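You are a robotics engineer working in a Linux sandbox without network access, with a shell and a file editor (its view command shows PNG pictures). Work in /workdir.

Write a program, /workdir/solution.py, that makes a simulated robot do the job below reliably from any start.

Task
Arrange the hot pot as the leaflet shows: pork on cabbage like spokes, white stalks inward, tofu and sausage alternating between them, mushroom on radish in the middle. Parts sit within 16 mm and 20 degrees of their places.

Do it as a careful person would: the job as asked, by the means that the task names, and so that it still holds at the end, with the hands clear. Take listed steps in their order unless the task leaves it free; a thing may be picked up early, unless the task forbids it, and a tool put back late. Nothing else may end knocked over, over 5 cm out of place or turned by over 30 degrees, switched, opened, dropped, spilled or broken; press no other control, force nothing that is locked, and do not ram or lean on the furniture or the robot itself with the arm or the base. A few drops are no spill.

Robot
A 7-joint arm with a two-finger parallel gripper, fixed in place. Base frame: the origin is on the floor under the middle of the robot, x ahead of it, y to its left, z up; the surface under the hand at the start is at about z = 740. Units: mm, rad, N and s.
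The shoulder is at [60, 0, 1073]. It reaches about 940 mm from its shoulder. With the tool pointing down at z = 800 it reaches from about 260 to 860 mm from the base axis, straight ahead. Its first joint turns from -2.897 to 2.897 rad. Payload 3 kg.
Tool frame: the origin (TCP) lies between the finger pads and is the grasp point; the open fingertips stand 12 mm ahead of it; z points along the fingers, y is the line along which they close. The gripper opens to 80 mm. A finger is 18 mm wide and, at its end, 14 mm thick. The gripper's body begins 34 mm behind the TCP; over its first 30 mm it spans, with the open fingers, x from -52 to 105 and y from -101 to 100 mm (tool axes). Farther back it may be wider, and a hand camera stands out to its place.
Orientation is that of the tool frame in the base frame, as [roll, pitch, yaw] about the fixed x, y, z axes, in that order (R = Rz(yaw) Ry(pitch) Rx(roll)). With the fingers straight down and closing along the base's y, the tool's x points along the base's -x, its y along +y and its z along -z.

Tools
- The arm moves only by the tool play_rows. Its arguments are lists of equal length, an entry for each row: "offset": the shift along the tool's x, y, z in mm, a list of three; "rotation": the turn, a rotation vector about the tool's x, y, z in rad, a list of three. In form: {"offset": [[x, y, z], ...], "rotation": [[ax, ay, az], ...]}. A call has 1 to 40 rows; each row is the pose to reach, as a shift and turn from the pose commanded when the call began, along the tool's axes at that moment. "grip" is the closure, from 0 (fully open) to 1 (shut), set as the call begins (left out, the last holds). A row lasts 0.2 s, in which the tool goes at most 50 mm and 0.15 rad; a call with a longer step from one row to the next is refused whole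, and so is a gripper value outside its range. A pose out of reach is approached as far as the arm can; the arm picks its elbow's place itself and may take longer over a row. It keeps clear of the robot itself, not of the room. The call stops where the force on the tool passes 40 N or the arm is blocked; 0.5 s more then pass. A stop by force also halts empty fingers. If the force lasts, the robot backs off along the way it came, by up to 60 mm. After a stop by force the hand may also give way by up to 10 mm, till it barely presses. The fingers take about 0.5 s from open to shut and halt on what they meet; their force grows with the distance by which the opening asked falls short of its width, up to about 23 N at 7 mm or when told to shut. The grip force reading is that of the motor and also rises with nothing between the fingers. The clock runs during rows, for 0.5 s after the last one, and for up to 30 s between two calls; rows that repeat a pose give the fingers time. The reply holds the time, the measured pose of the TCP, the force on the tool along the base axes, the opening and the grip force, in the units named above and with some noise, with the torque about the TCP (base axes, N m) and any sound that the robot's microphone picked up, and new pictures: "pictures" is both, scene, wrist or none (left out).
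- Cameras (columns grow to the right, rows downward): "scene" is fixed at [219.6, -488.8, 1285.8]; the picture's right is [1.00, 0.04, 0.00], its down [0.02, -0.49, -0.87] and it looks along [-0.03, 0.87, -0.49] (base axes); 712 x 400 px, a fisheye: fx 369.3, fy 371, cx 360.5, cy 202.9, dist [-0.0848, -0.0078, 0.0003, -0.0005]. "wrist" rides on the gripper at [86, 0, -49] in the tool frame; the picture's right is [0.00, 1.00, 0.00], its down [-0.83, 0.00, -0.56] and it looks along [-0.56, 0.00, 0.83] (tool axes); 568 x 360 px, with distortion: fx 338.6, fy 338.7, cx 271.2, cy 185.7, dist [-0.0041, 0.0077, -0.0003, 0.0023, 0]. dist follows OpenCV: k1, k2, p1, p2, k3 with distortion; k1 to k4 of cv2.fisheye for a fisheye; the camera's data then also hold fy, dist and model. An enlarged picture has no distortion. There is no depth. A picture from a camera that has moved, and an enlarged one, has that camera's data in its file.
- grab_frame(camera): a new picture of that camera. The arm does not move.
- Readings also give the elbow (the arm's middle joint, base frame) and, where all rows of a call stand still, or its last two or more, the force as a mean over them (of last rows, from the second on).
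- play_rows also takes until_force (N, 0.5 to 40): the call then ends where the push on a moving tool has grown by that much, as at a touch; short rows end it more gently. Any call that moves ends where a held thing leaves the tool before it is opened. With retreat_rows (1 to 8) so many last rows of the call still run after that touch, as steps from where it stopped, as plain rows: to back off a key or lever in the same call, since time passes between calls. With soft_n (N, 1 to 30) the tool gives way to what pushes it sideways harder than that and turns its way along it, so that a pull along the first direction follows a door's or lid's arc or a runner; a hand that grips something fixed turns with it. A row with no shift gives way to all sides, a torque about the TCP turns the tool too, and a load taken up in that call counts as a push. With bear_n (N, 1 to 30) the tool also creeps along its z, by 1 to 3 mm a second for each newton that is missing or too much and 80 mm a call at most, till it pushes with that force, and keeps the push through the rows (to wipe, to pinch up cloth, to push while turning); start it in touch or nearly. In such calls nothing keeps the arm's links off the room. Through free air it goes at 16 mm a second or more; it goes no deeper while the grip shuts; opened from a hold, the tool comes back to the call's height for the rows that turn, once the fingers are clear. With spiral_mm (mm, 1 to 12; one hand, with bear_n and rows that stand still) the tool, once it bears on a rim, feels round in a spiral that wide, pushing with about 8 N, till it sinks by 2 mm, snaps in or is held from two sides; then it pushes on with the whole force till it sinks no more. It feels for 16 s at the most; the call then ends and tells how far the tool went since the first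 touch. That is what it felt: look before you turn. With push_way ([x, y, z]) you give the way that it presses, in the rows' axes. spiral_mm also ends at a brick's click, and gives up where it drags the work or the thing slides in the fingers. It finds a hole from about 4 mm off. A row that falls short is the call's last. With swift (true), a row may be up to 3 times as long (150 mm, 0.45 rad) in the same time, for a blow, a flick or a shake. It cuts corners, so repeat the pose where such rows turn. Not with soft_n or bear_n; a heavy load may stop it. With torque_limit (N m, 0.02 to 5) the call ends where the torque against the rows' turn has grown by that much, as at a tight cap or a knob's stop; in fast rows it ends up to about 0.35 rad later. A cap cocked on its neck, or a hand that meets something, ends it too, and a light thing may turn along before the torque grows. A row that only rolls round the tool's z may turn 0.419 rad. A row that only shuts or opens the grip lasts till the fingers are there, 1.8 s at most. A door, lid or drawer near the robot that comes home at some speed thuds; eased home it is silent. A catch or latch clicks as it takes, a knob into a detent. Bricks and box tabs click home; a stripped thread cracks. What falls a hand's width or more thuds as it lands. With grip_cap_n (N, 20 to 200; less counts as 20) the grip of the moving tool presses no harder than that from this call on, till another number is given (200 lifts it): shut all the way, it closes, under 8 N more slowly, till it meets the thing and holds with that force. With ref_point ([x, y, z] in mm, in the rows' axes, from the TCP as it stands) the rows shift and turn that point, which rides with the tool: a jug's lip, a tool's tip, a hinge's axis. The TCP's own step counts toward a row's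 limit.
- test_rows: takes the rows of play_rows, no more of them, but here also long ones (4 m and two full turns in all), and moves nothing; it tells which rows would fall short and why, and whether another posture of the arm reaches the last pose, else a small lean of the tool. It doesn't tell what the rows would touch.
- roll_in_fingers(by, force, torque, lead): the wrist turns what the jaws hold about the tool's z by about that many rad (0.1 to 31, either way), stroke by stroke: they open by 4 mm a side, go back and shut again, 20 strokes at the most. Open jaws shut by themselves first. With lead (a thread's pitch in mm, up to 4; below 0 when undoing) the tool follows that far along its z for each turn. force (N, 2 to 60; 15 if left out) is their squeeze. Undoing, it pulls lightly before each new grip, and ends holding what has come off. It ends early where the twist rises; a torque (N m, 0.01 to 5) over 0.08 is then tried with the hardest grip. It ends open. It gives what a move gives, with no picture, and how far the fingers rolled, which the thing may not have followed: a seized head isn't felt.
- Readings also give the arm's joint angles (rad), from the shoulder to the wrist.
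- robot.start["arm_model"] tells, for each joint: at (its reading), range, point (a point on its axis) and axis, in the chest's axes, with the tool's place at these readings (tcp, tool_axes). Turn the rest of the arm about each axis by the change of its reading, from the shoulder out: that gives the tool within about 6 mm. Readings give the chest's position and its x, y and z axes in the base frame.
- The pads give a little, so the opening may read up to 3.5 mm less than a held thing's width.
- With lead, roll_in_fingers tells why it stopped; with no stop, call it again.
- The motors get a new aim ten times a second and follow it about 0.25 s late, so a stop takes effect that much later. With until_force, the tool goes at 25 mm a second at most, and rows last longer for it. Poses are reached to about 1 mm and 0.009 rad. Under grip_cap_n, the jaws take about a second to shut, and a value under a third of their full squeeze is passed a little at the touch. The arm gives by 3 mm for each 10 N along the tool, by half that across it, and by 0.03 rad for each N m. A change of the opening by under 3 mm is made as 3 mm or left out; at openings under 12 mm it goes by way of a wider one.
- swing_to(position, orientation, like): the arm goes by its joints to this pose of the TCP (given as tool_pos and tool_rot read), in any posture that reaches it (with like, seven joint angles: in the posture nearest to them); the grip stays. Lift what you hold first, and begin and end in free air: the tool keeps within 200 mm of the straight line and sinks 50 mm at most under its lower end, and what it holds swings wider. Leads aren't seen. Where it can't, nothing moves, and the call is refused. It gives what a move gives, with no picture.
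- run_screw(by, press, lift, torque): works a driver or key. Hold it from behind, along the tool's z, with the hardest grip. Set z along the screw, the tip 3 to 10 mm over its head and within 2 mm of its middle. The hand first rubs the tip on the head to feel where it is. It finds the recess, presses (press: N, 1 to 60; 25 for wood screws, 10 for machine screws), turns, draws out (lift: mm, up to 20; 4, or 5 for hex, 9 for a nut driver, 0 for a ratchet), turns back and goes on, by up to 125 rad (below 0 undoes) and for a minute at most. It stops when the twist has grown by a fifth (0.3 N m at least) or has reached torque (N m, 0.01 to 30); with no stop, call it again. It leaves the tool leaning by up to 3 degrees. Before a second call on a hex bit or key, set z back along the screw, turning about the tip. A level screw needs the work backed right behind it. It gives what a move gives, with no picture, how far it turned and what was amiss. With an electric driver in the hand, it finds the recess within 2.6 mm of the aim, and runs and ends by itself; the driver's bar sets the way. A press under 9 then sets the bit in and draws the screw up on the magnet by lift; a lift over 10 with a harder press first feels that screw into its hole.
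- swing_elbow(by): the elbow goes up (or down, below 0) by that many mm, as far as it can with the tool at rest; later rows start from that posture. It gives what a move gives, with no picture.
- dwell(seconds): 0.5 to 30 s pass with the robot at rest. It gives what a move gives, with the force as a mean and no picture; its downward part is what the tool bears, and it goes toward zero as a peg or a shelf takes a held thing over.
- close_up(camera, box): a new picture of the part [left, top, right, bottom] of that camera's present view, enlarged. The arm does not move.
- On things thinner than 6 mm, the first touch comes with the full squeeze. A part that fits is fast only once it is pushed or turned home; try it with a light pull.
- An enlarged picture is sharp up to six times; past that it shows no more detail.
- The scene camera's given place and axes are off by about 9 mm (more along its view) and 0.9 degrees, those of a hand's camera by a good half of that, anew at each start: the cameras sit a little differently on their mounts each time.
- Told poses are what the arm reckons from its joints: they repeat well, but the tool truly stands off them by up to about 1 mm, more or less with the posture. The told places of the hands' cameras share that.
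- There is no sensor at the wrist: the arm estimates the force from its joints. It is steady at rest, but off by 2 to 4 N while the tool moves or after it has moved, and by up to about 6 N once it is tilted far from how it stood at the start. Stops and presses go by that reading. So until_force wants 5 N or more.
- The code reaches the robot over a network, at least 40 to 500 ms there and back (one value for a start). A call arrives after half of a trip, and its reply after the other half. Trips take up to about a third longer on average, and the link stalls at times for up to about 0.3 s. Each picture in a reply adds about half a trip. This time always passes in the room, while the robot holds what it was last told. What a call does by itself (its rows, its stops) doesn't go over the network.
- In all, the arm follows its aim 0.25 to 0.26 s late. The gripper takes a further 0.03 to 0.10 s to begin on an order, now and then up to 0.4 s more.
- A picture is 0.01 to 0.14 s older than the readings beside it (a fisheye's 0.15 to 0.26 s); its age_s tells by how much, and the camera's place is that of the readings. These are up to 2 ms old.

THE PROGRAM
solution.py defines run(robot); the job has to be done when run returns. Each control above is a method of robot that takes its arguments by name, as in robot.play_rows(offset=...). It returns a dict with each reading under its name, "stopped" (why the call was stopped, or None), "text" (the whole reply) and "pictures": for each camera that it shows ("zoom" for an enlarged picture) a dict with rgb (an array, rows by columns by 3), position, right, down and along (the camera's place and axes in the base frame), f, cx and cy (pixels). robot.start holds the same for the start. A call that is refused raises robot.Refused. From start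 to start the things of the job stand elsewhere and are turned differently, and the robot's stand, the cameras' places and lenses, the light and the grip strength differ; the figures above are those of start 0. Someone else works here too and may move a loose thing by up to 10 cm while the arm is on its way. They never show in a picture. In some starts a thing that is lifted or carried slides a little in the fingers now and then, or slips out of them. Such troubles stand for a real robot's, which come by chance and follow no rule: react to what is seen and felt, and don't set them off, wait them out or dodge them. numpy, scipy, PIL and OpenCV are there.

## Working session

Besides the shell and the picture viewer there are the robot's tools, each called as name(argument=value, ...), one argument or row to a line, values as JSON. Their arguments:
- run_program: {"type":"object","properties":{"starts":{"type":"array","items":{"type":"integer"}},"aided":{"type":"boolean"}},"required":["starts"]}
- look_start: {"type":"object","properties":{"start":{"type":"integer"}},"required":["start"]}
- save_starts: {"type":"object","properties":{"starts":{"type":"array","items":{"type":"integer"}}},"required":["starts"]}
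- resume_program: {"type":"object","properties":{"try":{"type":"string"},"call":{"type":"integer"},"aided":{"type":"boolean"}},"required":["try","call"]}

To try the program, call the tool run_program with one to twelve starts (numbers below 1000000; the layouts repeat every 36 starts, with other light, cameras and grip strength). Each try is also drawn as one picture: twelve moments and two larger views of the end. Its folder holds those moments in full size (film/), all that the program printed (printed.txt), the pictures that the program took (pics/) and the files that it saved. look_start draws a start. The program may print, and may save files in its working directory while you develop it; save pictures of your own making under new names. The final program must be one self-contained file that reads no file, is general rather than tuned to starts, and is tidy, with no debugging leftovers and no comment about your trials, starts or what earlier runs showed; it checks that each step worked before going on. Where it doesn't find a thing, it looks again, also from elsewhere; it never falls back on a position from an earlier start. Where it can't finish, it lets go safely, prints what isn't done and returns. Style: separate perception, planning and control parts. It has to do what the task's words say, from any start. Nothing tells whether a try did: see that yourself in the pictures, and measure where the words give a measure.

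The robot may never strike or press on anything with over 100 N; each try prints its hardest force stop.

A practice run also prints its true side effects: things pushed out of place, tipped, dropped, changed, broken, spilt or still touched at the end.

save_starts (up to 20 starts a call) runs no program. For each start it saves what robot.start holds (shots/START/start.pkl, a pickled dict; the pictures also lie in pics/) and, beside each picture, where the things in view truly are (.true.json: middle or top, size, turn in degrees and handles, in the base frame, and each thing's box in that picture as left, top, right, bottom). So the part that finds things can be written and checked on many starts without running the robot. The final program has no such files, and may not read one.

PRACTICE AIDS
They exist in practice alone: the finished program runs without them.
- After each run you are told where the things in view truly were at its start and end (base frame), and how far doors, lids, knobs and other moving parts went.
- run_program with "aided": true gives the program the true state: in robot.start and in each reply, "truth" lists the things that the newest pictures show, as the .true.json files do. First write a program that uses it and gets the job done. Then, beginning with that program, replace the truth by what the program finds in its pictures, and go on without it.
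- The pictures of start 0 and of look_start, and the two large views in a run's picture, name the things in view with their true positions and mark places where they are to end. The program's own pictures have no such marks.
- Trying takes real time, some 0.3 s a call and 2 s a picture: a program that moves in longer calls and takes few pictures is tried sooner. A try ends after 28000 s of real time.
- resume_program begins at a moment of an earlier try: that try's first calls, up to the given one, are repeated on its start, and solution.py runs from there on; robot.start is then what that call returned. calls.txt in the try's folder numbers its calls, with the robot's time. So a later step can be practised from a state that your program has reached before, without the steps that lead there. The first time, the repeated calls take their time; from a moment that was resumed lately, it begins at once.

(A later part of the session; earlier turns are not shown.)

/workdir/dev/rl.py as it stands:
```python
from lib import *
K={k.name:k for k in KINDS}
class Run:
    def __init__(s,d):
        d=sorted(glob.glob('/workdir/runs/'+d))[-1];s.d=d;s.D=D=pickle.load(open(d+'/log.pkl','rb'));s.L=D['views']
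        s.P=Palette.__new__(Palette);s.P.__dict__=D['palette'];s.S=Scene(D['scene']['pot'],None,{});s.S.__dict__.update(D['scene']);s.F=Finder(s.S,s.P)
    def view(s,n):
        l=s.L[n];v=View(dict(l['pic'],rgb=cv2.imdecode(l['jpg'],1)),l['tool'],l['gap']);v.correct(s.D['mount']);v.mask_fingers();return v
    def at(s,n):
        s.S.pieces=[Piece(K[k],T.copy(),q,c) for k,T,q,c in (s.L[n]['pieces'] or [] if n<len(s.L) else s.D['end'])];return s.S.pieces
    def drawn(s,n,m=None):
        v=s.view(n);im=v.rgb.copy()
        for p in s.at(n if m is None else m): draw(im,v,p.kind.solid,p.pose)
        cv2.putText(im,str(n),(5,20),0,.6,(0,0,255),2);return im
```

run_program(
  starts=[61,1015,1038,1009,1010,1024,1011,1014,1027,1030,1034,1036],
  aided=true,
)

```text
start 61: the program ran to its end; ended at 1090 s after 645 calls; force stops 0; side effects: none; picture: runs/050_start61/film.png
truly, at the start (base frame, mm): shallow pot middle [495.0, 341.0, 765.0], turned 44.0 degrees; cabbage stack middle [293.0, 438.0, 756.0], turned 126.0 degrees; pork slice middle [549.0, 95.0, 758.0], turned -154.0 degrees; tofu cube middle [705.0, 213.0, 764.0], turned -42.0 degrees; cabbage stack middle [168.0, 484.0, 760.0], turned 140.0 degrees; pork slice middle [592.0, 40.0, 758.0], turned 65.0 degrees; tofu cube middle [886.0, 97.0, 759.0], turned 175.0 degrees; cabbage stack middle [230.0, 378.0, 756.0], turned 125.0 degrees; pork slice middle [676.0, -68.0, 753.0], turned 133.0 degrees; tofu cube middle [810.0, 108.0, 764.0], turned -47.0 degrees; cabbage stack middle [208.0, 649.0, 760.0], turned 47.0 degrees; pork slice middle [656.0, 164.0, 758.0], turned 46.0 degrees; blood sausage slice middle [753.0, 315.0, 756.0], turned 14.0 degrees; cabbage stack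 middle [260.0, 597.0, 760.0], turned 44.0 degrees; pork slice middle [727.0, 153.0, 758.0], turned 29.0 degrees; blood sausage slice middle [853.0, 279.0, 750.0], turned -132.0 degrees
truly, at the end (base frame, mm): shallow pot middle [495.0, 341.0, 765.0], turned 44.0 degrees; cabbage stack middle [575.0, 317.0, 754.0], turned -16.0 degrees; pork slice middle [433.0, 282.0, 768.0], turned -139.0 degrees; tofu cube middle [398.0, 317.0, 758.0], turned 14.0 degrees; cabbage stack middle [515.0, 256.0, 754.0], turned -71.0 degrees; pork slice middle [514.0, 258.0, 768.0], turned -77.0 degrees; tofu cube middle [525.0, 443.0, 758.0], turned 74.0 degrees; cabbage stack middle [413.0, 364.0, 754.0], turned 165.0 degrees; pork slice middle [556.0, 399.0, 768.0], turned 43.0 degrees; tofu cube middle [563.0, 268.0, 758.0], turned -46.0 degrees; cabbage stack middle [432.0, 280.0, 754.0], turned -135.0 degrees; pork slice middle [413.0, 362.0, 768.0], turned 166.0 degrees; blood sausage slice middle [595.0, 360.0, 756.0], turned 32.0 degrees; cabbage stack middle [474.0, 424.0, 754.0], turned 104.0 degrees; pork slice middle [576.0, 317.0, 768.0], turned -17.0 degrees; blood sausage slice middle [419.0, 418.0, 756.0], turned 176.0 degrees
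Trying again: the pork has slipped out.
The hot pot is arranged.

start 1015: the program ran to its end; ended at 1300 s after 750 calls; force stops 0; side effects: none; picture: runs/050_start1015/film.png
truly, at the start (base frame, mm): shallow pot middle [519.0, 326.0, 765.0], turned -44.0 degrees; cabbage stack middle [115.0, 560.0, 757.0], turned 17.0 degrees; pork slice middle [605.0, 64.0, 758.0], turned 123.0 degrees; tofu cube middle [748.0, 175.0, 764.0], turned -43.0 degrees; cabbage stack middle [167.0, 470.0, 760.0], turned -26.0 degrees; pork slice middle [655.0, -4.0, 758.0], turned -72.0 degrees; tofu cube middle [799.0, 122.0, 764.0], turned -44.0 degrees; cabbage stack middle [270.0, 431.0, 760.0], turned 42.0 degrees; pork slice middle [701.0, -91.0, 755.0], turned -25.0 degrees; tofu cube middle [822.0, -42.0, 758.0], turned -146.0 degrees; cabbage stack middle [237.0, 633.0, 760.0], turned 101.0 degrees; pork slice middle [681.0, 123.0, 758.0], turned -51.0 degrees; blood sausage slice middle [916.0, 226.0, 750.0], turned 1.0 degrees; cabbage stack middle [296.0, 561.0, 760.0], turned 44.0 degrees; pork slice middle [749.0, 74.0, 758.0], turned 45.0 degrees; blood sausage slice middle [922.0, 121.0, 762.0], turned 101.0 degrees
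truly, at the end (base frame, mm): shallow pot middle [519.0, 326.0, 765.0], turned -44.0 degrees; cabbage stack middle [459.0, 384.0, 754.0], turned 138.0 degrees; pork slice middle [458.0, 383.0, 768.0], turned 135.0 degrees; tofu cube middle [492.0, 422.0, 758.0], turned -74.0 degrees; cabbage stack middle [436.0, 303.0, 754.0], turned -161.0 degrees; pork slice middle [438.0, 303.0, 768.0], turned -166.0 degrees; tofu cube middle [622.0, 299.0, 758.0], turned -105.0 degrees; cabbage stack middle [499.0, 243.0, 754.0], turned -104.0 degrees; pork slice middle [579.0, 266.0, 768.0], turned -45.0 degrees; tofu cube middle [447.0, 250.0, 758.0], turned -45.0 degrees; cabbage stack middle [540.0, 410.0, 754.0], turned 76.0 degrees; pork slice middle [499.0, 244.0, 768.0], turned -105.0 degrees; blood sausage slice middle [587.0, 407.0, 756.0], turned 5.0 degrees; cabbage stack middle [602.0, 350.0, 754.0], turned 17.0 degrees; pork slice middle [540.0, 409.0, 768.0], turned 74.0 degrees; blood sausage slice middle [546.0, 229.0, 756.0], turned 102.0 degrees
Trying again: the radish has slipped out.
Trying again: the tofu has slipped out.
Trying again: the pork has slipped out.
Trying again: the pork has slipped out.
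The hot pot is arranged.

start 1038: the program ran to its end; ended at 1158 s after 670 calls; force stops 0; side effects: none; picture: runs/050_start1038/film.png
truly, at the start (base frame, mm): shallow pot middle [501.0, 371.0, 765.0], turned -42.0 degrees; cabbage stack middle [130.0, 571.0, 760.0], turned 43.0 degrees; pork slice middle [581.0, 109.0, 758.0], turned 147.0 degrees; tofu cube middle [705.0, 213.0, 764.0], turned -42.0 degrees; cabbage stack middle [182.0, 519.0, 760.0], turned 41.0 degrees; pork slice middle [628.0, -20.0, 753.0], turned -50.0 degrees; tofu cube middle [786.0, 142.0, 764.0], turned 99.0 degrees; cabbage stack middle [226.0, 456.0, 760.0], turned -103.0 degrees; pork slice middle [713.0, -40.0, 758.0], turned 35.0 degrees; tofu cube middle [888.0, 103.0, 759.0], turned -58.0 degrees; cabbage stack middle [240.0, 614.0, 760.0], turned -14.0 degrees; pork slice middle [644.0, 158.0, 758.0], turned 78.0 degrees; blood sausage slice middle [820.0, 313.0, 750.0], turned 40.0 degrees; cabbage stack middle [97.0, 623.0, 755.0], turned 48.0 degrees; pork slice middle [709.0, 112.0, 758.0], turned 47.0 degrees; blood sausage slice middle [916.0, 223.0, 750.0], turned -169.0 degrees
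truly, at the end (base frame, mm): shallow pot middle [501.0, 371.0, 765.0], turned -42.0 degrees; cabbage stack middle [418.0, 345.0, 754.0], turned -162.0 degrees; pork slice middle [516.0, 454.0, 768.0], turned 75.0 degrees; tofu cube middle [470.0, 467.0, 758.0], turned -162.0 degrees; pork slice middle [581.0, 393.0, 768.0], turned 16.0 degrees; tofu cube middle [598.0, 349.0, 758.0], turned 77.0 degrees; cabbage stack middle [564.0, 312.0, 754.0], turned -42.0 degrees; pork slice middle [562.0, 315.0, 768.0], turned -42.0 degrees; tofu cube middle [431.0, 290.0, 758.0], turned -133.0 degrees; cabbage stack middle [583.0, 397.0, 754.0], turned 18.0 degrees; pork slice middle [438.0, 429.0, 768.0], turned 135.0 degrees; blood sausage slice middle [400.0, 392.0, 756.0], turned 97.0 degrees; cabbage stack middle [438.0, 427.0, 754.0], turned 138.0 degrees; pork slice middle [420.0, 346.0, 768.0], turned -165.0 degrees; blood sausage slice middle [536.0, 269.0, 756.0], turned 92.0 degrees; cabbage stack middle [516.0, 454.0, 754.0], turned 77.0 degrees
Trying again: the tofu has slipped out.
Trying again: the hand ended 6 mm short (stopped in row 8: the force on the tool changed by as much as was asked; the commanded pose now lies on the row's line, as far along as the tool got).
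Trying again: the fingers closed on no pork.
The hot pot is arranged.

start 1009: the program ran to its end; ended at 1117 s after 585 calls; force stops 0; side effects: none; picture: runs/050_start1009/film.png
truly, at the start (base frame, mm): shallow pot middle [421.0, 356.0, 765.0], turned -45.0 degrees; cabbage stack middle [32.0, 549.0, 758.0], turned 163.0 degrees; pork slice middle [493.0, 65.0, 758.0], turned 21.0 degrees; tofu cube middle [606.0, 214.0, 764.0], turned 9.0 degrees; cabbage stack middle [134.0, 537.0, 760.0], turned 43.0 degrees; pork slice middle [558.0, 6.0, 758.0], turned 87.0 degrees; tofu cube middle [681.0, 153.0, 764.0], turned -38.0 degrees; cabbage stack middle [134.0, 623.0, 760.0], turned 46.0 degrees; pork slice middle [628.0, -91.0, 754.0], turned 7.0 degrees; tofu cube middle [802.0, 90.0, 759.0], turned 64.0 degrees; cabbage stack middle [149.0, 743.0, 757.0], turned 173.0 degrees; pork slice middle [698.0, 91.0, 758.0], turned 42.0 degrees; blood sausage slice middle [806.0, 226.0, 750.0], turned 98.0 degrees; cabbage stack middle [243.0, 571.0, 760.0], turned 112.0 degrees; pork slice middle [637.0, 100.0, 758.0], turned 52.0 degrees; blood sausage slice middle [711.0, 265.0, 756.0], turned 136.0 degrees
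truly, at the end (base frame, mm): shallow pot middle [421.0, 356.0, 765.0], turned -45.0 degrees; cabbage stack middle [360.0, 418.0, 754.0], turned 135.0 degrees; pork slice middle [361.0, 418.0, 768.0], turned 133.0 degrees; tofu cube middle [397.0, 454.0, 758.0], turned -166.0 degrees; cabbage stack middle [398.0, 275.0, 754.0], turned -104.0 degrees; pork slice middle [339.0, 334.0, 768.0], turned -167.0 degrees; tofu cube middle [350.0, 286.0, 758.0], turned -45.0 degrees; cabbage stack middle [503.0, 379.0, 754.0], turned 15.0 degrees; pork slice middle [398.0, 276.0, 768.0], turned -105.0 degrees; tofu cube middle [522.0, 329.0, 758.0], turned -105.0 degrees; cabbage stack middle [443.0, 439.0, 754.0], turned 74.0 degrees; pork slice middle [502.0, 379.0, 768.0], turned 14.0 degrees; blood sausage slice middle [324.0, 383.0, 756.0], turned -144.0 degrees; cabbage stack middle [481.0, 296.0, 754.0], turned -44.0 degrees; pork slice middle [442.0, 439.0, 768.0], turned 74.0 degrees; blood sausage slice middle [490.0, 428.0, 756.0], turned 73.0 degrees
The hot pot is arranged.

start 1010: the program ran to its end; ended at 1277 s after 697 calls; force stops 0; side effects: none; picture: runs/050_start1010/film.png
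truly, at the start (base frame, mm): shallow pot middle [419.0, 431.0, 765.0], turned -45.0 degrees; cabbage stack middle [-7.0, 636.0, 760.0], turned -41.0 degrees; pork slice middle [478.0, 140.0, 757.0], turned 43.0 degrees; tofu cube middle [681.0, 34.0, 758.0], turned 142.0 degrees; cabbage stack middle [112.0, 590.0, 760.0], turned 43.0 degrees; pork slice middle [601.0, 69.0, 758.0], turned 76.0 degrees; tofu cube middle [687.0, 231.0, 764.0], turned -43.0 degrees; cabbage stack middle [136.0, 488.0, 759.0], turned -176.0 degrees; pork slice middle [625.0, -18.0, 746.0], turned 161.0 degrees; tofu cube middle [739.0, 179.0, 764.0], turned -47.0 degrees; cabbage stack middle [119.0, 789.0, 757.0], turned -93.0 degrees; pork slice middle [576.0, 255.0, 758.0], turned 142.0 degrees; blood sausage slice middle [721.0, 315.0, 762.0], turned -91.0 degrees; cabbage stack middle [80.0, 683.0, 760.0], turned 136.0 degrees; pork slice middle [829.0, 211.0, 758.0], turned -94.0 degrees; blood sausage slice middle [758.0, 240.0, 762.0], turned 37.0 degrees
truly, at the end (base frame, mm): shallow pot middle [419.0, 431.0, 765.0], turned -45.0 degrees; cabbage stack middle [336.0, 409.0, 754.0], turned -165.0 degrees; pork slice middle [338.0, 410.0, 768.0], turned -167.0 degrees; tofu cube middle [521.0, 400.0, 758.0], turned -16.0 degrees; cabbage stack middle [502.0, 452.0, 754.0], turned 18.0 degrees; pork slice middle [359.0, 490.0, 768.0], turned 134.0 degrees; tofu cube middle [396.0, 530.0, 758.0], turned 105.0 degrees; cabbage stack middle [396.0, 347.0, 754.0], turned -106.0 degrees; pork slice middle [397.0, 349.0, 768.0], turned -107.0 degrees; tofu cube middle [349.0, 360.0, 758.0], turned -45.0 degrees; cabbage stack middle [441.0, 512.0, 754.0], turned 75.0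 degrees; pork slice middle [479.0, 372.0, 768.0], turned -49.0 degrees; blood sausage slice middle [323.0, 457.0, 756.0], turned -179.0 degrees; cabbage stack middle [359.0, 493.0, 754.0], turned 139.0 degrees; pork slice middle [499.0, 453.0, 768.0], turned 13.0 degrees; blood sausage slice middle [490.0, 499.0, 756.0], turned 52.0 degrees
Trying again: a piece of cabbage has moved.
Trying again: the cabbage has slipped out.
Trying again: the mushroom has slipped out.
The hot pot is arranged.

start 1024: the program ran to its end; ended at 1116 s after 647 calls; force stops 0; side effects: none; picture: runs/050_start1024/film.png
truly, at the start (base frame, mm): shallow pot middle [451.0, -242.0, 765.0], turned -90.0 degrees; cabbage stack middle [287.0, 218.0, 760.0], turned 53.0 degrees; pork slice middle [437.0, -576.0, 758.0], turned -7.0 degrees; tofu cube middle [462.0, -460.0, 764.0], turned 108.0 degrees; cabbage stack middle [330.0, 108.0, 760.0], turned -8.0 degrees; pork slice middle [295.0, -532.0, 758.0], turned 55.0 degrees; tofu cube middle [281.0, -704.0, 752.0], turned -30.0 degrees; cabbage stack middle [275.0, 21.0, 760.0], turned -20.0 degrees; pork slice middle [336.0, -646.0, 758.0], turned -4.0 degrees; tofu cube middle [362.0, -567.0, 764.0], turned -150.0 degrees; cabbage stack middle [579.0, 225.0, 757.0], turned -82.0 degrees; pork slice middle [419.0, -513.0, 758.0], turned 174.0 degrees; blood sausage slice middle [600.0, -467.0, 758.0], turned 50.0 degrees; cabbage stack middle [440.0, 100.0, 760.0], turned -5.0 degrees; pork slice middle [357.0, -707.0, 753.0], turned 164.0 degrees; blood sausage slice middle [615.0, -643.0, 750.0], turned -27.0 degrees
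truly, at the end (base frame, mm): shallow pot middle [451.0, -242.0, 765.0], turned -90.0 degrees; cabbage stack middle [525.0, -199.0, 754.0], turned 31.0 degrees; pork slice middle [524.0, -200.0, 768.0], turned 28.0 degrees; tofu cube middle [500.0, -329.0, 758.0], turned 31.0 degrees; cabbage stack middle [524.0, -284.0, 754.0], turned -27.0 degrees; pork slice middle [376.0, -201.0, 768.0], turned 147.0 degrees; tofu cube middle [350.0, -243.0, 758.0], turned 180.0 degrees; cabbage stack middle [376.0, -286.0, 754.0], turned -150.0 degrees; pork slice middle [377.0, -284.0, 768.0], turned -152.0 degrees; tofu cube middle [501.0, -156.0, 758.0], turned -120.0 degrees; cabbage stack middle [452.0, -156.0, 754.0], turned 90.0 degrees; pork slice middle [451.0, -157.0, 768.0], turned 90.0 degrees; blood sausage slice middle [553.0, -246.0, 756.0], turned 92.0 degrees; cabbage stack middle [374.0, -198.0, 754.0], turned 149.0 degrees; pork slice middle [452.0, -326.0, 768.0], turned -92.0 degrees; blood sausage slice middle [397.0, -330.0, 756.0], turned -68.0 degrees
Trying again: a piece of cabbage has moved.
Trying again: the tofu has slipped out.
The hot pot is arranged.

start 1011: the program ran to its end; ended at 1333 s after 685 calls; force stops 0; side effects: none; picture: runs/050_start1011/film.png
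truly, at the start (base frame, mm): shallow pot middle [452.0, -89.0, 765.0], turned -90.0 degrees; cabbage stack middle [320.0, 362.0, 760.0], turned 20.0 degrees; pork slice middle [276.0, -327.0, 754.0], turned -50.0 degrees; tofu cube middle [292.0, -571.0, 756.0], turned 85.0 degrees; cabbage stack middle [345.0, 261.0, 760.0], turned -27.0 degrees; pork slice middle [298.0, -423.0, 758.0], turned 52.0 degrees; tofu cube middle [510.0, -401.0, 764.0], turned -171.0 degrees; cabbage stack middle [329.0, 176.0, 760.0], turned -6.0 degrees; pork slice middle [392.0, -526.0, 758.0], turned -136.0 degrees; tofu cube middle [565.0, -556.0, 759.0], turned 163.0 degrees; cabbage stack middle [436.0, 353.0, 760.0], turned -47.0 degrees; pork slice middle [430.0, -348.0, 758.0], turned 1.0 degrees; cabbage stack middle [443.0, 244.0, 760.0], turned -4.0 degrees; pork slice middle [426.0, -411.0, 758.0], turned -7.0 degrees; cabbage stack middle [454.0, 143.0, 760.0], turned -15.0 degrees; pork slice middle [477.0, -537.0, 758.0], turned 169.0 degrees
truly, at the end (base frame, mm): shallow pot middle [452.0, -89.0, 765.0], turned -90.0 degrees; cabbage stack middle [452.0, -3.0, 754.0], turned 90.0 degrees; pork slice middle [526.0, -131.0, 768.0], turned -32.0 degrees; tofu cube middle [505.0, -183.0, 758.0], turned -57.0 degrees; cabbage stack middle [378.0, -46.0, 754.0], turned 150.0 degrees; pork slice middle [380.0, -47.0, 768.0], turned 150.0 degrees; tofu cube middle [503.0, -4.0, 758.0], turned 60.0 degrees; cabbage stack middle [378.0, -133.0, 754.0], turned -150.0 degrees; pork slice middle [380.0, -132.0, 768.0], turned -151.0 degrees; tofu cube middle [343.0, -90.0, 758.0], turned 89.0 degrees; cabbage stack middle [527.0, -46.0, 754.0], turned 30.0 degrees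; pork slice middle [452.0, -4.0, 768.0], turned 88.0 degrees; blood sausage slice middle [403.0, -3.0, 756.0], turned 16.0 degrees; cabbage stack middle [527.0, -132.0, 754.0], turned -30.0 degrees; pork slice middle [525.0, -46.0, 768.0], turned 28.0 degrees; blood sausage slice middle [552.0, -89.0, 756.0], turned -123.0 degrees
Trying again: a piece of cabbage has moved.
The hot pot is arranged.

start 1014: the program ran to its end; ended at 1267 s after 695 calls; force stops 0; side effects: none; picture: runs/050_start1014/film.png
truly, at the start (base frame, mm): shallow pot middle [451.0, -242.0, 765.0], turned -90.0 degrees; cabbage stack middle [326.0, 214.0, 760.0], turned -108.0 degrees; pork slice middle [306.0, -505.0, 758.0], turned -82.0 degrees; tofu cube middle [366.0, -704.0, 759.0], turned -136.0 degrees; cabbage stack middle [337.0, 117.0, 760.0], turned 2.0 degrees; pork slice middle [358.0, -625.0, 758.0], turned -101.0 degrees; tofu cube middle [499.0, -572.0, 764.0], turned -88.0 degrees; pork slice middle [286.0, -635.0, 757.0], turned -173.0 degrees; tofu cube middle [499.0, -720.0, 756.0], turned -176.0 degrees; cabbage stack middle [439.0, 202.0, 760.0], turned 8.0 degrees; pork slice middle [390.0, -511.0, 758.0], turned -145.0 degrees; blood sausage slice middle [586.0, -665.0, 762.0], turned 61.0 degrees; cabbage stack middle [447.0, 128.0, 760.0], turned 5.0 degrees; pork slice middle [430.0, -572.0, 758.0], turned 2.0 degrees; blood sausage slice middle [580.0, -538.0, 762.0], turned 173.0 degrees; pork slice middle [511.0, -491.0, 758.0], turned 176.0 degrees
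truly, at the end (base frame, mm): shallow pot middle [451.0, -242.0, 765.0], turned -90.0 degrees; cabbage stack middle [450.0, -158.0, 754.0], turned 90.0 degrees; pork slice middle [377.0, -200.0, 768.0], turned 151.0 degrees; tofu cube middle [339.0, -243.0, 758.0], turned -89.0 degrees; cabbage stack middle [375.0, -199.0, 754.0], turned 150.0 degrees; pork slice middle [377.0, -284.0, 768.0], turned -151.0 degrees; tofu cube middle [500.0, -156.0, 758.0], turned -120.0 degrees; cabbage stack middle [451.0, -328.0, 754.0], turned -89.0 degrees; pork slice middle [450.0, -328.0, 768.0], turned -90.0 degrees; tofu cube middle [500.0, -330.0, 758.0], turned -149.0 degrees; cabbage stack middle [523.0, -199.0, 754.0], turned 31.0 degrees; pork slice middle [522.0, -200.0, 768.0], turned 29.0 degrees; blood sausage slice middle [397.0, -337.0, 756.0], turned -175.0 degrees; cabbage stack middle [524.0, -285.0, 754.0], turned -29.0 degrees; pork slice middle [524.0, -283.0, 768.0], turned -32.0 degrees; blood sausage slice middle [549.0, -243.0, 756.0], turned -18.0 degrees
Trying again: the fingers closed on no cabbage.
The hot pot is arranged.

start 1027: the program ran to its end; ended at 1215 s after 690 calls; force stops 0; side effects: none; picture: runs/050_start1027/film.png
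truly, at the start (base frame, mm): shallow pot middle [469.0, 348.0, 765.0], turned -47.0 degrees; cabbage stack middle [43.0, 499.0, 760.0], turned -151.0 degrees; pork slice middle [519.0, 44.0, 758.0], turned -118.0 degrees; tofu cube middle [648.0, 216.0, 764.0], turned 43.0 degrees; cabbage stack middle [141.0, 483.0, 760.0], turned 42.0 degrees; pork slice middle [590.0, -23.0, 758.0], turned 122.0 degrees; tofu cube middle [830.0, 48.0, 760.0], turned -101.0 degrees; cabbage stack middle [195.0, 432.0, 760.0], turned 43.0 degrees; pork slice middle [651.0, -92.0, 758.0], turned 112.0 degrees; tofu cube middle [774.0, 73.0, 764.0], turned -47.0 degrees; cabbage stack middle [141.0, 614.0, 760.0], turned 151.0 degrees; pork slice middle [628.0, 115.0, 758.0], turned -155.0 degrees; blood sausage slice middle [857.0, 214.0, 750.0], turned 147.0 degrees; cabbage stack middle [217.0, 562.0, 760.0], turned 46.0 degrees; pork slice middle [682.0, -11.0, 758.0], turned -92.0 degrees; blood sausage slice middle [829.0, 185.0, 756.0], turned -41.0 degrees
truly, at the end (base frame, mm): shallow pot middle [469.0, 348.0, 765.0], turned -47.0 degrees; cabbage stack middle [411.0, 411.0, 754.0], turned 132.0 degrees; pork slice middle [493.0, 429.0, 768.0], turned 71.0 degrees; tofu cube middle [448.0, 445.0, 758.0], turned -77.0 degrees; cabbage stack middle [386.0, 330.0, 754.0], turned -165.0 degrees; pork slice middle [387.0, 329.0, 768.0], turned -170.0 degrees; tofu cube middle [564.0, 315.0, 758.0], turned 162.0 degrees; cabbage stack middle [443.0, 264.0, 754.0], turned -107.0 degrees; pork slice middle [444.0, 266.0, 768.0], turned -109.0 degrees; tofu cube middle [396.0, 281.0, 758.0], turned -48.0 degrees; cabbage stack middle [494.0, 430.0, 754.0], turned 73.0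 degrees; pork slice middle [411.0, 410.0, 768.0], turned 130.0 degrees; blood sausage slice middle [544.0, 415.0, 756.0], turned -128.0 degrees; cabbage stack middle [553.0, 367.0, 754.0], turned 13.0 degrees; pork slice middle [551.0, 367.0, 768.0], turned 12.0 degrees; blood sausage slice middle [490.0, 249.0, 756.0], turned 92.0 degrees
Trying again: the hand ended 9 mm short (stopped in row 7: the force on the tool changed by as much as was asked; the commanded pose now lies on the row's line, as far along as the tool got).
The hot pot is arranged.

start 1030: the program ran to its end; ended at 1201 s after 719 calls; force stops 0; side effects: none; picture: runs/050_start1030/film.png
truly, at the start (base frame, mm): shallow pot middle [512.0, 302.0, 765.0], turned -48.0 degrees; cabbage stack middle [69.0, 488.0, 760.0], turned -9.0 degrees; pork slice middle [582.0, -5.0, 758.0], turned -60.0 degrees; tofu cube middle [705.0, 142.0, 764.0], turned -42.0 degrees; cabbage stack middle [162.0, 437.0, 760.0], turned 39.0 degrees; pork slice middle [711.0, 30.0, 758.0], turned 37.0 degrees; tofu cube middle [770.0, -83.0, 759.0], turned 2.0 degrees; cabbage stack middle [188.0, 351.0, 760.0], turned 138.0 degrees; pork slice middle [669.0, -44.0, 758.0], turned 66.0 degrees; tofu cube middle [859.0, 3.0, 759.0], turned 101.0 degrees; cabbage stack middle [191.0, 566.0, 760.0], turned 45.0 degrees; pork slice middle [631.0, 84.0, 758.0], turned 120.0 degrees; blood sausage slice middle [777.0, 161.0, 762.0], turned -22.0 degrees; cabbage stack middle [242.0, 513.0, 760.0], turned 43.0 degrees; pork slice middle [924.0, 73.0, 753.0], turned -32.0 degrees; blood sausage slice middle [864.0, 130.0, 757.0], turned -3.0 degrees
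truly, at the end (base frame, mm): shallow pot middle [512.0, 302.0, 765.0], turned -48.0 degrees; cabbage stack middle [539.0, 384.0, 754.0], turned 73.0 degrees; pork slice middle [539.0, 383.0, 768.0], turned 70.0 degrees; tofu cube middle [491.0, 400.0, 758.0], turned -168.0 degrees; cabbage stack middle [597.0, 321.0, 754.0], turned 11.0 degrees; pork slice middle [430.0, 284.0, 768.0], turned -169.0 degrees; tofu cube middle [437.0, 236.0, 758.0], turned -138.0 degrees; cabbage stack middle [454.0, 366.0, 754.0], turned 133.0 degrees; pork slice middle [486.0, 222.0, 768.0], turned -108.0 degrees; tofu cube middle [616.0, 272.0, 758.0], turned -109.0 degrees; cabbage stack middle [429.0, 284.0, 754.0], turned -167.0 degrees; pork slice middle [454.0, 363.0, 768.0], turned 132.0 degrees; blood sausage slice middle [418.0, 332.0, 756.0], turned -5.0 degrees; cabbage stack middle [486.0, 220.0, 754.0], turned -108.0 degrees; pork slice middle [569.0, 240.0, 768.0], turned -50.0 degrees; blood sausage slice middle [529.0, 201.0, 756.0], turned -41.0 degrees
Trying again: a piece of radish has moved.
The hot pot is arranged.

start 1034: the program ran to its end; ended at 1184 s after 641 calls; force stops 0; side effects: none; picture: runs/050_start1034/film.png
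truly, at the start (base frame, mm): shallow pot middle [455.0, 254.0, 765.0], turned -45.0 degrees; cabbage stack middle [110.0, 382.0, 760.0], turned -96.0 degrees; pork slice middle [589.0, -25.0, 758.0], turned -136.0 degrees; tofu cube middle [687.0, 85.0, 764.0], turned -41.0 degrees; cabbage stack middle [209.0, 643.0, 760.0], turned 10.0 degrees; pork slice middle [625.0, -83.0, 758.0], turned 47.0 degrees; tofu cube middle [739.0, 34.0, 764.0], turned -42.0 degrees; cabbage stack middle [165.0, 298.0, 759.0], turned -148.0 degrees; pork slice middle [652.0, -154.0, 758.0], turned 71.0 degrees; tofu cube middle [792.0, -18.0, 764.0], turned -47.0 degrees; cabbage stack middle [136.0, 591.0, 758.0], turned -37.0 degrees; pork slice middle [638.0, 36.0, 758.0], turned 46.0 degrees; blood sausage slice middle [753.0, 93.0, 762.0], turned 97.0 degrees; cabbage stack middle [186.0, 511.0, 760.0], turned 28.0 degrees; pork slice middle [691.0, -16.0, 758.0], turned 47.0 degrees; blood sausage slice middle [805.0, 160.0, 750.0], turned 111.0 degrees
truly, at the end (base frame, mm): shallow pot middle [455.0, 254.0, 765.0], turned -45.0 degrees; cabbage stack middle [371.0, 231.0, 754.0], turned -165.0 degrees; pork slice middle [433.0, 172.0, 768.0], turned -107.0 degrees; tofu cube middle [427.0, 350.0, 758.0], turned -75.0 degrees; cabbage stack middle [477.0, 337.0, 754.0], turned 76.0 degrees; pork slice middle [475.0, 336.0, 768.0], turned 73.0 degrees; tofu cube middle [383.0, 182.0, 758.0], turned -135.0 degrees; pork slice middle [535.0, 277.0, 768.0], turned 13.0 degrees; tofu cube middle [551.0, 228.0, 758.0], turned -15.0 degrees; cabbage stack middle [392.0, 314.0, 754.0], turned 137.0 degrees; pork slice middle [512.0, 194.0, 768.0], turned -48.0 degrees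; blood sausage slice middle [479.0, 158.0, 756.0], turned 92.0 degrees; cabbage stack middle [537.0, 275.0, 754.0], turned 16.0 degrees; pork slice middle [394.0, 313.0, 768.0], turned 133.0 degrees; blood sausage slice middle [524.0, 323.0, 756.0], turned -170.0 degrees; cabbage stack middle [513.0, 194.0, 754.0], turned -45.0 degrees
The hot pot is arranged.

start 1036: the program ran to its end; ended at 1313 s after 665 calls; force stops 0; side effects: none; picture: runs/050_start1036/film.png
truly, at the start (base frame, mm): shallow pot middle [472.0, -197.0, 765.0], turned -92.0 degrees; cabbage stack middle [304.0, 255.0, 755.0], turned -101.0 degrees; pork slice middle [277.0, -435.0, 754.0], turned -139.0 degrees; tofu cube middle [452.0, -460.0, 764.0], turned 153.0 degrees; cabbage stack middle [346.0, 88.0, 760.0], turned 143.0 degrees; tofu cube middle [499.0, -522.0, 764.0], turned -88.0 degrees; cabbage stack middle [453.0, 60.0, 760.0], turned 162.0 degrees; pork slice middle [326.0, -629.0, 758.0], turned -99.0 degrees; cabbage stack middle [577.0, 264.0, 758.0], turned -87.0 degrees; pork slice middle [374.0, -433.0, 758.0], turned 137.0 degrees; blood sausage slice middle [659.0, -439.0, 750.0], turned -52.0 degrees; cabbage stack middle [484.0, 134.0, 760.0], turned 2.0 degrees; pork slice middle [430.0, -522.0, 758.0], turned 2.0 degrees; blood sausage slice middle [629.0, -510.0, 750.0], turned 165.0 degrees; cabbage stack middle [452.0, 222.0, 760.0], turned 96.0 degrees; pork slice middle [430.0, -596.0, 758.0], turned 5.0 degrees
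truly, at the end (base frame, mm): shallow pot middle [472.0, -197.0, 765.0], turned -92.0 degrees; cabbage stack middle [476.0, -113.0, 754.0], turned 88.0 degrees; pork slice middle [401.0, -154.0, 768.0], turned 152.0 degrees; tofu cube middle [524.0, -113.0, 758.0], turned 149.0 degrees; cabbage stack middle [397.0, -239.0, 754.0], turned -152.0 degrees; pork slice middle [470.0, -282.0, 768.0], turned -91.0 degrees; tofu cube middle [373.0, -195.0, 758.0], turned 178.0 degrees; cabbage stack middle [470.0, -285.0, 754.0], turned -91.0 degrees; pork slice middle [399.0, -239.0, 768.0], turned -151.0 degrees; tofu cube middle [522.0, -295.0, 758.0], turned -152.0 degrees; cabbage stack middle [549.0, -157.0, 754.0], turned 28.0 degrees; pork slice middle [474.0, -114.0, 768.0], turned 88.0 degrees; blood sausage slice middle [426.0, -110.0, 756.0], turned 56.0 degrees; cabbage stack middle [544.0, -243.0, 754.0], turned -32.0 degrees; pork slice middle [547.0, -160.0, 768.0], turned 26.0 degrees; blood sausage slice middle [571.0, -201.0, 756.0], turned -141.0 degrees
Trying again: the fingers closed on no cabbage.
The hot pot is arranged.
```

```bash
cd /workdir && cp -r src dev/src_v8 && cat dev/ends.py && export OMP_NUM_THREADS=1 OPENBLAS_NUM_THREADS=1 && python3 dev/ends.py "050_*"; grep -c ERROR runs/050_*/log.txt; grep -h -c "DRAW" runs/050_*/log.txt | tr '\n' ' '; echo; grep -H "elbow" runs/050_*/log.txt | cut -c1-150 | head -20
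```

```text
import sys,glob,cv2,numpy as np
ims=[]
for d in sorted(glob.glob('runs/'+sys.argv[1])):
    im=cv2.imread(d+'/film.png')[600:1000,644:1280];im=cv2.resize(im,None,fx=.66,fy=.66,interpolation=cv2.INTER_AREA)
    cv2.putText(im,d.split('start')[1],(5,25),0,.9,(0,0,255),2);ims.append(im)
while len(ims)%3: ims.append(0*ims[0])
cv2.imwrite('dev/m.png',np.vstack([np.hstack(ims[k:k+3]) for k in range(0,len(ims),3)]))
runs/050_start1009/log.txt:0
runs/050_start1010/log.txt:0
runs/050_start1011/log.txt:0
runs/050_start1014/log.txt:0
runs/050_start1015/log.txt:0
runs/050_start1024/log.txt:0
runs/050_start1027/log.txt:0
runs/050_start1030/log.txt:0
runs/050_start1034/log.txt:0
runs/050_start1036/log.txt:0
runs/050_start1038/log.txt:0
runs/050_start61/log.txt:0
0 1 0 0 0 0 0 2 1 0 0 0 
runs/050_start1009/log.txt: 696.0   elbow swing_elbow [0.272, 0.361, 0.595, 1.627, -0.213, 1.218, -0.654]
runs/050_start1011/log.txt:1051.2   elbow swing_elbow [0.175, 0.332, -0.461, 1.635, 0.154, 1.208, -0.883]
runs/050_start1011/log.txt:1187.7   elbow swing_elbow [0.239, 0.349, -0.539, 1.634, 0.187, 1.211, -0.908]
runs/050_start1011/log.txt:1241.3   elbow swing_elbow [0.143, 0.335, -0.426, 1.627, 0.145, 1.215, -0.876]
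runs/050_start1011/log.txt:1300.7   elbow swing_elbow [0.051, 0.318, -0.314, 1.635, 0.101, 1.199, -0.846]
runs/050_start1014/log.txt:  76.4   elbow swing_elbow [0.11, 0.407, -0.791, 1.63, 0.302, 1.232, -0.972]
runs/050_start1014/log.txt: 409.9   elbow swing_elbow [-2.854, -0.527, 2.093, 1.609, 0.469, 1.286, -1.075]
runs/050_start1014/log.txt: 411.1   elbow swing_to [-0.553, 0.311, -0.002, 1.63, -0.003, 1.206, -0.787]
runs/050_start1014/log.txt:1107.5   elbow swing_elbow [2.126, -0.347, -2.604, 1.634, -0.19, 1.21, -0.67]
runs/050_start1014/log.txt:1109.0   elbow swing_to [-0.531, 0.307, -0.024, 1.635, 0.003, 1.201, -0.792]
runs/050_start1015/log.txt: 702.0   elbow swing_elbow [1.028, 0.346, -0.478, 1.625, 0.169, 1.216, -0.89]
runs/050_start1015/log.txt:1189.6   elbow swing_elbow [2.85, -0.595, -1.983, 1.607, -0.56, 1.318, -0.45]
runs/050_start1015/log.txt:1190.5   elbow swing_to [0.625, 0.307, -0.009, 1.637, -0.002, 1.199, -0.784]
runs/050_start1024/log.txt: 358.8   elbow swing_elbow [-2.831, -0.538, 2.065, 1.614, 0.489, 1.288, -1.086]
runs/050_start1024/log.txt: 360.0   elbow swing_to [-0.548, 0.307, -0.01, 1.635, 0.007, 1.201, -0.794]
runs/050_start1024/log.txt: 557.5   elbow swing_elbow [0.021, 0.375, -0.679, 1.63, 0.244, 1.222, -0.932]
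runs/050_start1024/log.txt: 710.0   elbow swing_elbow [-0.117, 0.349, -0.508, 1.625, 0.173, 1.218, -0.892]
runs/050_start1024/log.txt: 776.4   elbow swing_elbow [0.113, 0.403, -0.791, 1.635, 0.293, 1.225, -0.963]
runs/050_start1034/log.txt: 681.2   elbow swing_elbow [2.819, -0.567, -2.016, 1.611, -0.527, 1.302, -0.471]
runs/050_start1034/log.txt: 682.2   elbow swing_to [0.6, 0.309, -0.037, 1.63, 0.016, 1.206, -0.799]
```

View /workdir/dev/m.png

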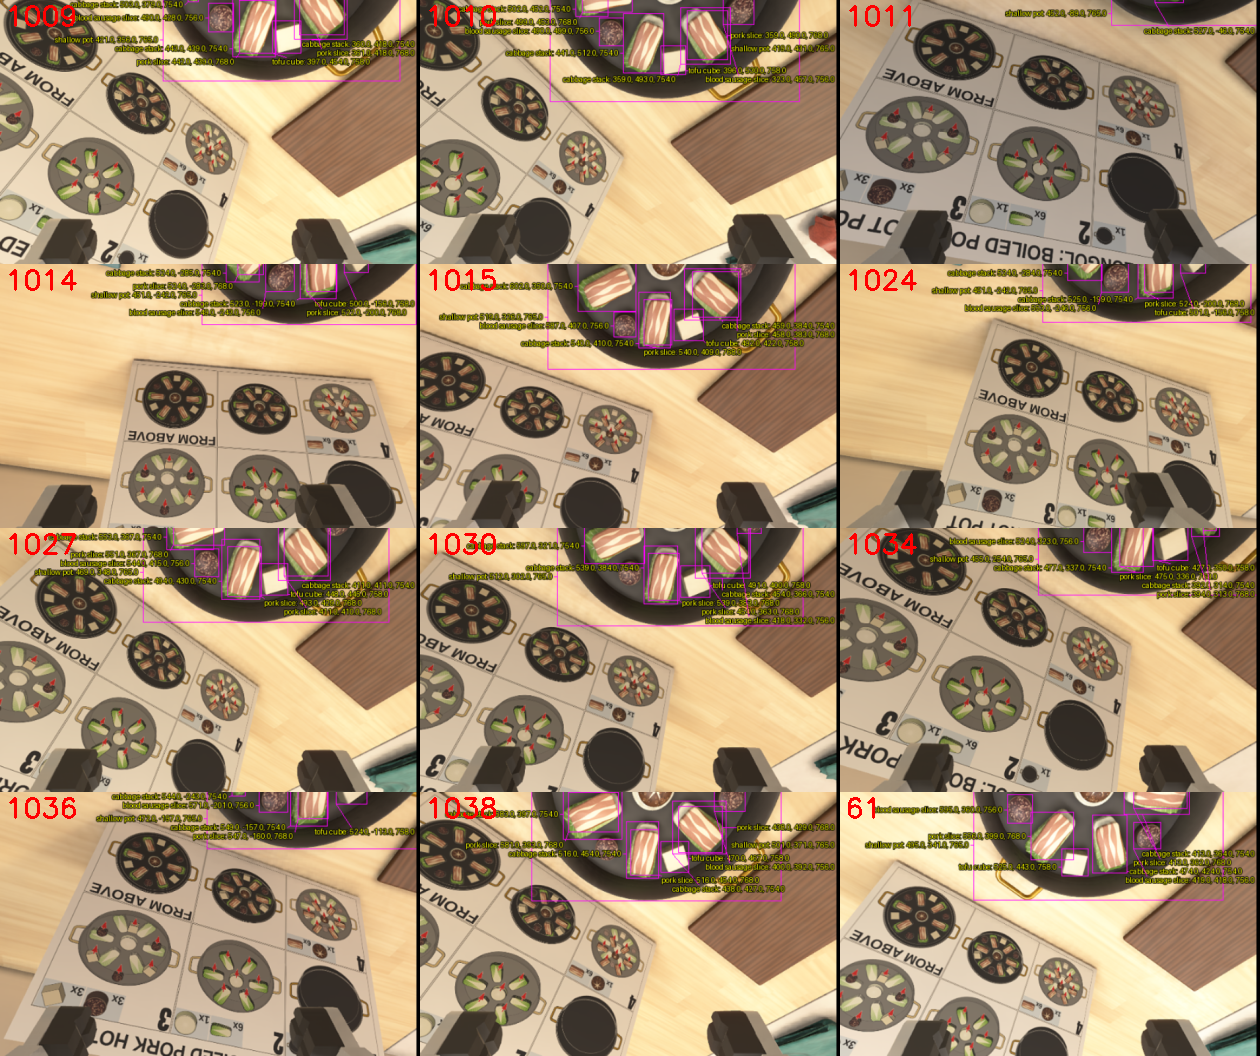

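```bash
cd /workdir && for r in 1010 1030 1027 1034 1036 1038 61 1014; do echo == $r; grep -n -E "DRAW|drag|LOOSEN|SETBACK|no move|ASIDE" runs/050_start$r/log.txt | cut -c1-170 | head -16; done
```

```text
== 1010
29: 221.9 SETBACK watch_pieces a piece of cabbage has moved
47: 305.3 SETBACK check_load the cabbage has slipped out
133: 822.7 SETBACK check_load the mushroom has slipped out
145: 885.3   no move por(576,255,758 y143 t0 q0.88) play 7.5 0.2
189:1147.7   no move por(576,255,758 y142 t0 q0.83) play 7.5 0.2
190:1147.7   no move por(576,255,758 y142 t0 q0.83) play 10 0.5
191:1147.7   LOOSEN por(576,255,758 y142 t0 q0.83) 0
194:1181.4   drag [ 25.  -43.3   0. ] [ 12.5 -21.7   0. ] [ 12.2 -21.8  -1.8] F [-0.8, -0.4, 4.5]
195:1183.0   DRAW True por(576,255,758 y142 t0 q0.83) [ 25.  -43.3   0. ]
== 1030
5:  81.8 SETBACK watch_pieces a piece of radish has moved
27: 190.8   no move cab(187,353,760 y139 t0 q1.03) play 7.5 0.2
167:1007.4   no move por(924,73,755 y-30 t21 q0.72) play 7.5 0.2
170:1021.6   no move por(924,72,755 y-30 t22 q0.69) play 7.5 0.2
171:1021.6   no move por(924,72,755 y-30 t22 q0.69) play 10 0.5
172:1021.6   LOOSEN por(924,72,755 y-30 t22 q0.69) 0
174:1056.3   drag [-26.  15.   0.] [-30.3  17.5   0. ] [-28.8  16.2  -3.1] F [2.8, -5.6, 9.6]
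175:1057.6   DRAW True por(924,72,755 y-30 t22 q0.69) [-26.  15.   0.]
179:1075.8   no move por(900,95,753 y-39 t27 q0.67) play 7.5 0.2
180:1075.8   no move por(900,95,753 y-39 t27 q0.67) play 10 0.5
181:1075.8   LOOSEN por(900,95,753 y-39 t27 q0.67) 1
183:1097.6   drag [-13.    7.5   0. ] [-13.    7.5   0. ] [-13.    7.5  -2.2] F [1.1, -3.0, 5.1]
184:1099.0   DRAW True por(900,95,753 y-39 t27 q0.67) [-13.    7.5   0. ]
188:1113.9   no move por(888,106,753 y-46 t25 q0.66) play 7.5 0.2
189:1113.9   move ASIDE g [-0.  -1.8  7.1] op 77 lean 21/28 tw -0.1/1.6 to [656.2 -26.5 763.2] r 836
== 1027
76: 496.8   no move sau(829,185,756 y139 t90 q0.63) play 7.5 0.2
79: 512.1   no move sau(829,185,756 y139 t89 q0.66) play 7.5 0.2
80: 512.1   no move sau(829,185,756 y139 t89 q0.66) play 10 0.5
81: 512.1   move ASIDE g [ 0.   8.  -0.6] op 48 lean 17/15 tw -0.2/1.6 to [716.6 142.6 769.3] r 790
89: 565.7   no move sau(718,142,768 y-126 t96 q0.70) play 7.5 0.2
92: 580.9   no move sau(717,143,768 y-121 t88 q0.71) play 7.5 0.2
93: 580.9   move ASIDE g [0.7 2.1 5.9] op 48 lean 28/37 tw 1.6/1.4 to [693.2  75.1 768.6] r 668
98: 620.0 SETBACK follow the hand ended 9 mm short (stopped in row 7: the force on the tool changed by as much as was asked; the commanded pose now lies on the row's line
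105: 649.2   no move sau(730,136,768 y-126 t95 q0.69) play 7.5 0.2
106: 649.2   move ASIDE g [1.1 6.1 3.4] op 48 lean 35/38 tw 1.5/1.5 to [693.5  74.9 768.3] r 681
== 1034
121: 793.1   no move por(639,36,758 y47 t0 q0.95) play 7.5 0.2
124: 808.9   no move por(589,-25,758 y-135 t0 q0.99) play 7.5 0.2
159:1022.9   no move por(639,36,758 y46 t0 q0.95) play 7.5 0.2
160:1022.9   no move por(639,36,758 y46 t0 q0.95) play 10 0.5
161:1022.9   LOOSEN por(639,36,758 y46 t0 q0.95) 0
163:1052.2   drag [26. 15.  0.] [30.3 17.5  0. ] [28.8 17.5 -1.6] F [-2.2, -1.8, 3.2]
164:1053.9   DRAW True por(639,36,758 y46 t0 q0.95) [26. 15.  0.]
== 1036
32: 265.9 SETBACK take the fingers closed on no cabbage
52: 385.3   no move cab(577,262,760 y-87 t16 q0.98) play 7.5 0.2
55: 402.2   no move cab(304,254,755 y-100 t26 q1.02) play 7.5 0.2
58: 420.7   no move cab(577,263,760 y-88 t16 q1.02) play 7.5 0.2
59: 420.7   move ASIDE g [ 0.6 -0.   8.7] op 58 lean 1/10 tw 0.4/-1.3 to [461.9 186.1 764.1] r 581
== 1038
101: 645.1 SETBACK check_load the tofu has slipped out
162: 949.4 SETBACK follow the hand ended 6 mm short (stopped in row 8: the force on the tool changed by as much as was asked; the commanded pose now lies on the row's lin
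173: 979.6 SETBACK take the fingers closed on no pork
== 61
155: 925.9 SETBACK check_load the pork has slipped out
== 1014
49: 361.2 SETBACK take the fingers closed on no cabbage
111: 741.8   no move tof(499,-720,755 y5 t89 q0.89) play 7.5 0.2
114: 754.3   no move tof(499,-720,756 y-175 t89 q0.89) play 7.5 0.2
115: 754.3   no move tof(499,-720,756 y-175 t89 q0.89) play 10 0.5
116: 754.3   move ASIDE g [-0.  -9.3 -5.2] op 47 lean 31/29 tw 1.9/0.5 to [467.8 125.6 768.8] r 838
124: 804.0   no move tof(468,125,768 y1 t93 q1.07) play 7.5 0.2
127: 820.2   no move tof(468,125,768 y-1 t91 q1.03) play 7.5 0.2
128: 820.2   move ASIDE g [0.  2.2 1.4] op 47 lean 31/39 tw 0.5/-0.2 to [452.6 205.5 769.8] r 426
```

```bash
cd /workdir && ls runs/050_start61 runs/050_start61/film; ls runs/050_start61/pics | tail -5; cat dev/last.py
```

```text
runs/050_start61:
calls.txt
film
film.png
log.pkl
log.txt
pics
printed.txt
solution.py

runs/050_start61/film:
00_0s.png
01_37s.png
02_96s.png
03_138s.png
04_195s.png
05_271s.png
06_337s.png
07_471s.png
08_646s.png
09_798s.png
10_935s.png
11_1090s.png
692_wrist.png
695_wrist.json
695_wrist.png
698_wrist.json
698_wrist.png
# the program's own last picture of the pot in each run, rectified
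from rl import *
ims=[]
for d in sorted(glob.glob('runs/'+sys.argv[1])):
    R=Run(d[5:]);v=R.view(len(R.L)-1);pts=plan_grid(R.S.pot,(-160,160),(-160,160),772,1.0)
    im=np.ascontiguousarray(v.sample(v.rgb,pts)[::-1]);cv2.putText(im,d.split('start')[1],(5,25),0,.8,(255,0,0),2);ims.append(im)
    print(d[9:],len(R.L))
sheet(ims,4)
```

```bash
cd /workdir && cat > dev/fin.py <<'EOF'
# checks a run's end from its saved wrist pictures (works for the clean build too): last picture, rectified about the pot
import sys,glob,json,cv2,numpy as np
ims=[]
for d in sorted(glob.glob('runs/'+sys.argv[1])):
    f=sorted(glob.glob(d+'/pics/*_wrist.png'),key=lambda p:int(p.split('/')[-1].split('_')[0]))[-1]
    im=cv2.imread(f)[:, 104:464].copy();cv2.putText(im,d.split('start')[1],(5,25),0,.8,(0,0,255),2);ims.append(im)
while len(ims)%4: ims.append(0*ims[0])
cv2.imwrite('dev/m.png',np.vstack([np.hstack(ims[k:k+4]) for k in range(0,len(ims),4)]))
EOF
python3 dev/fin.py "050_*"
```

```text
(no output)
```

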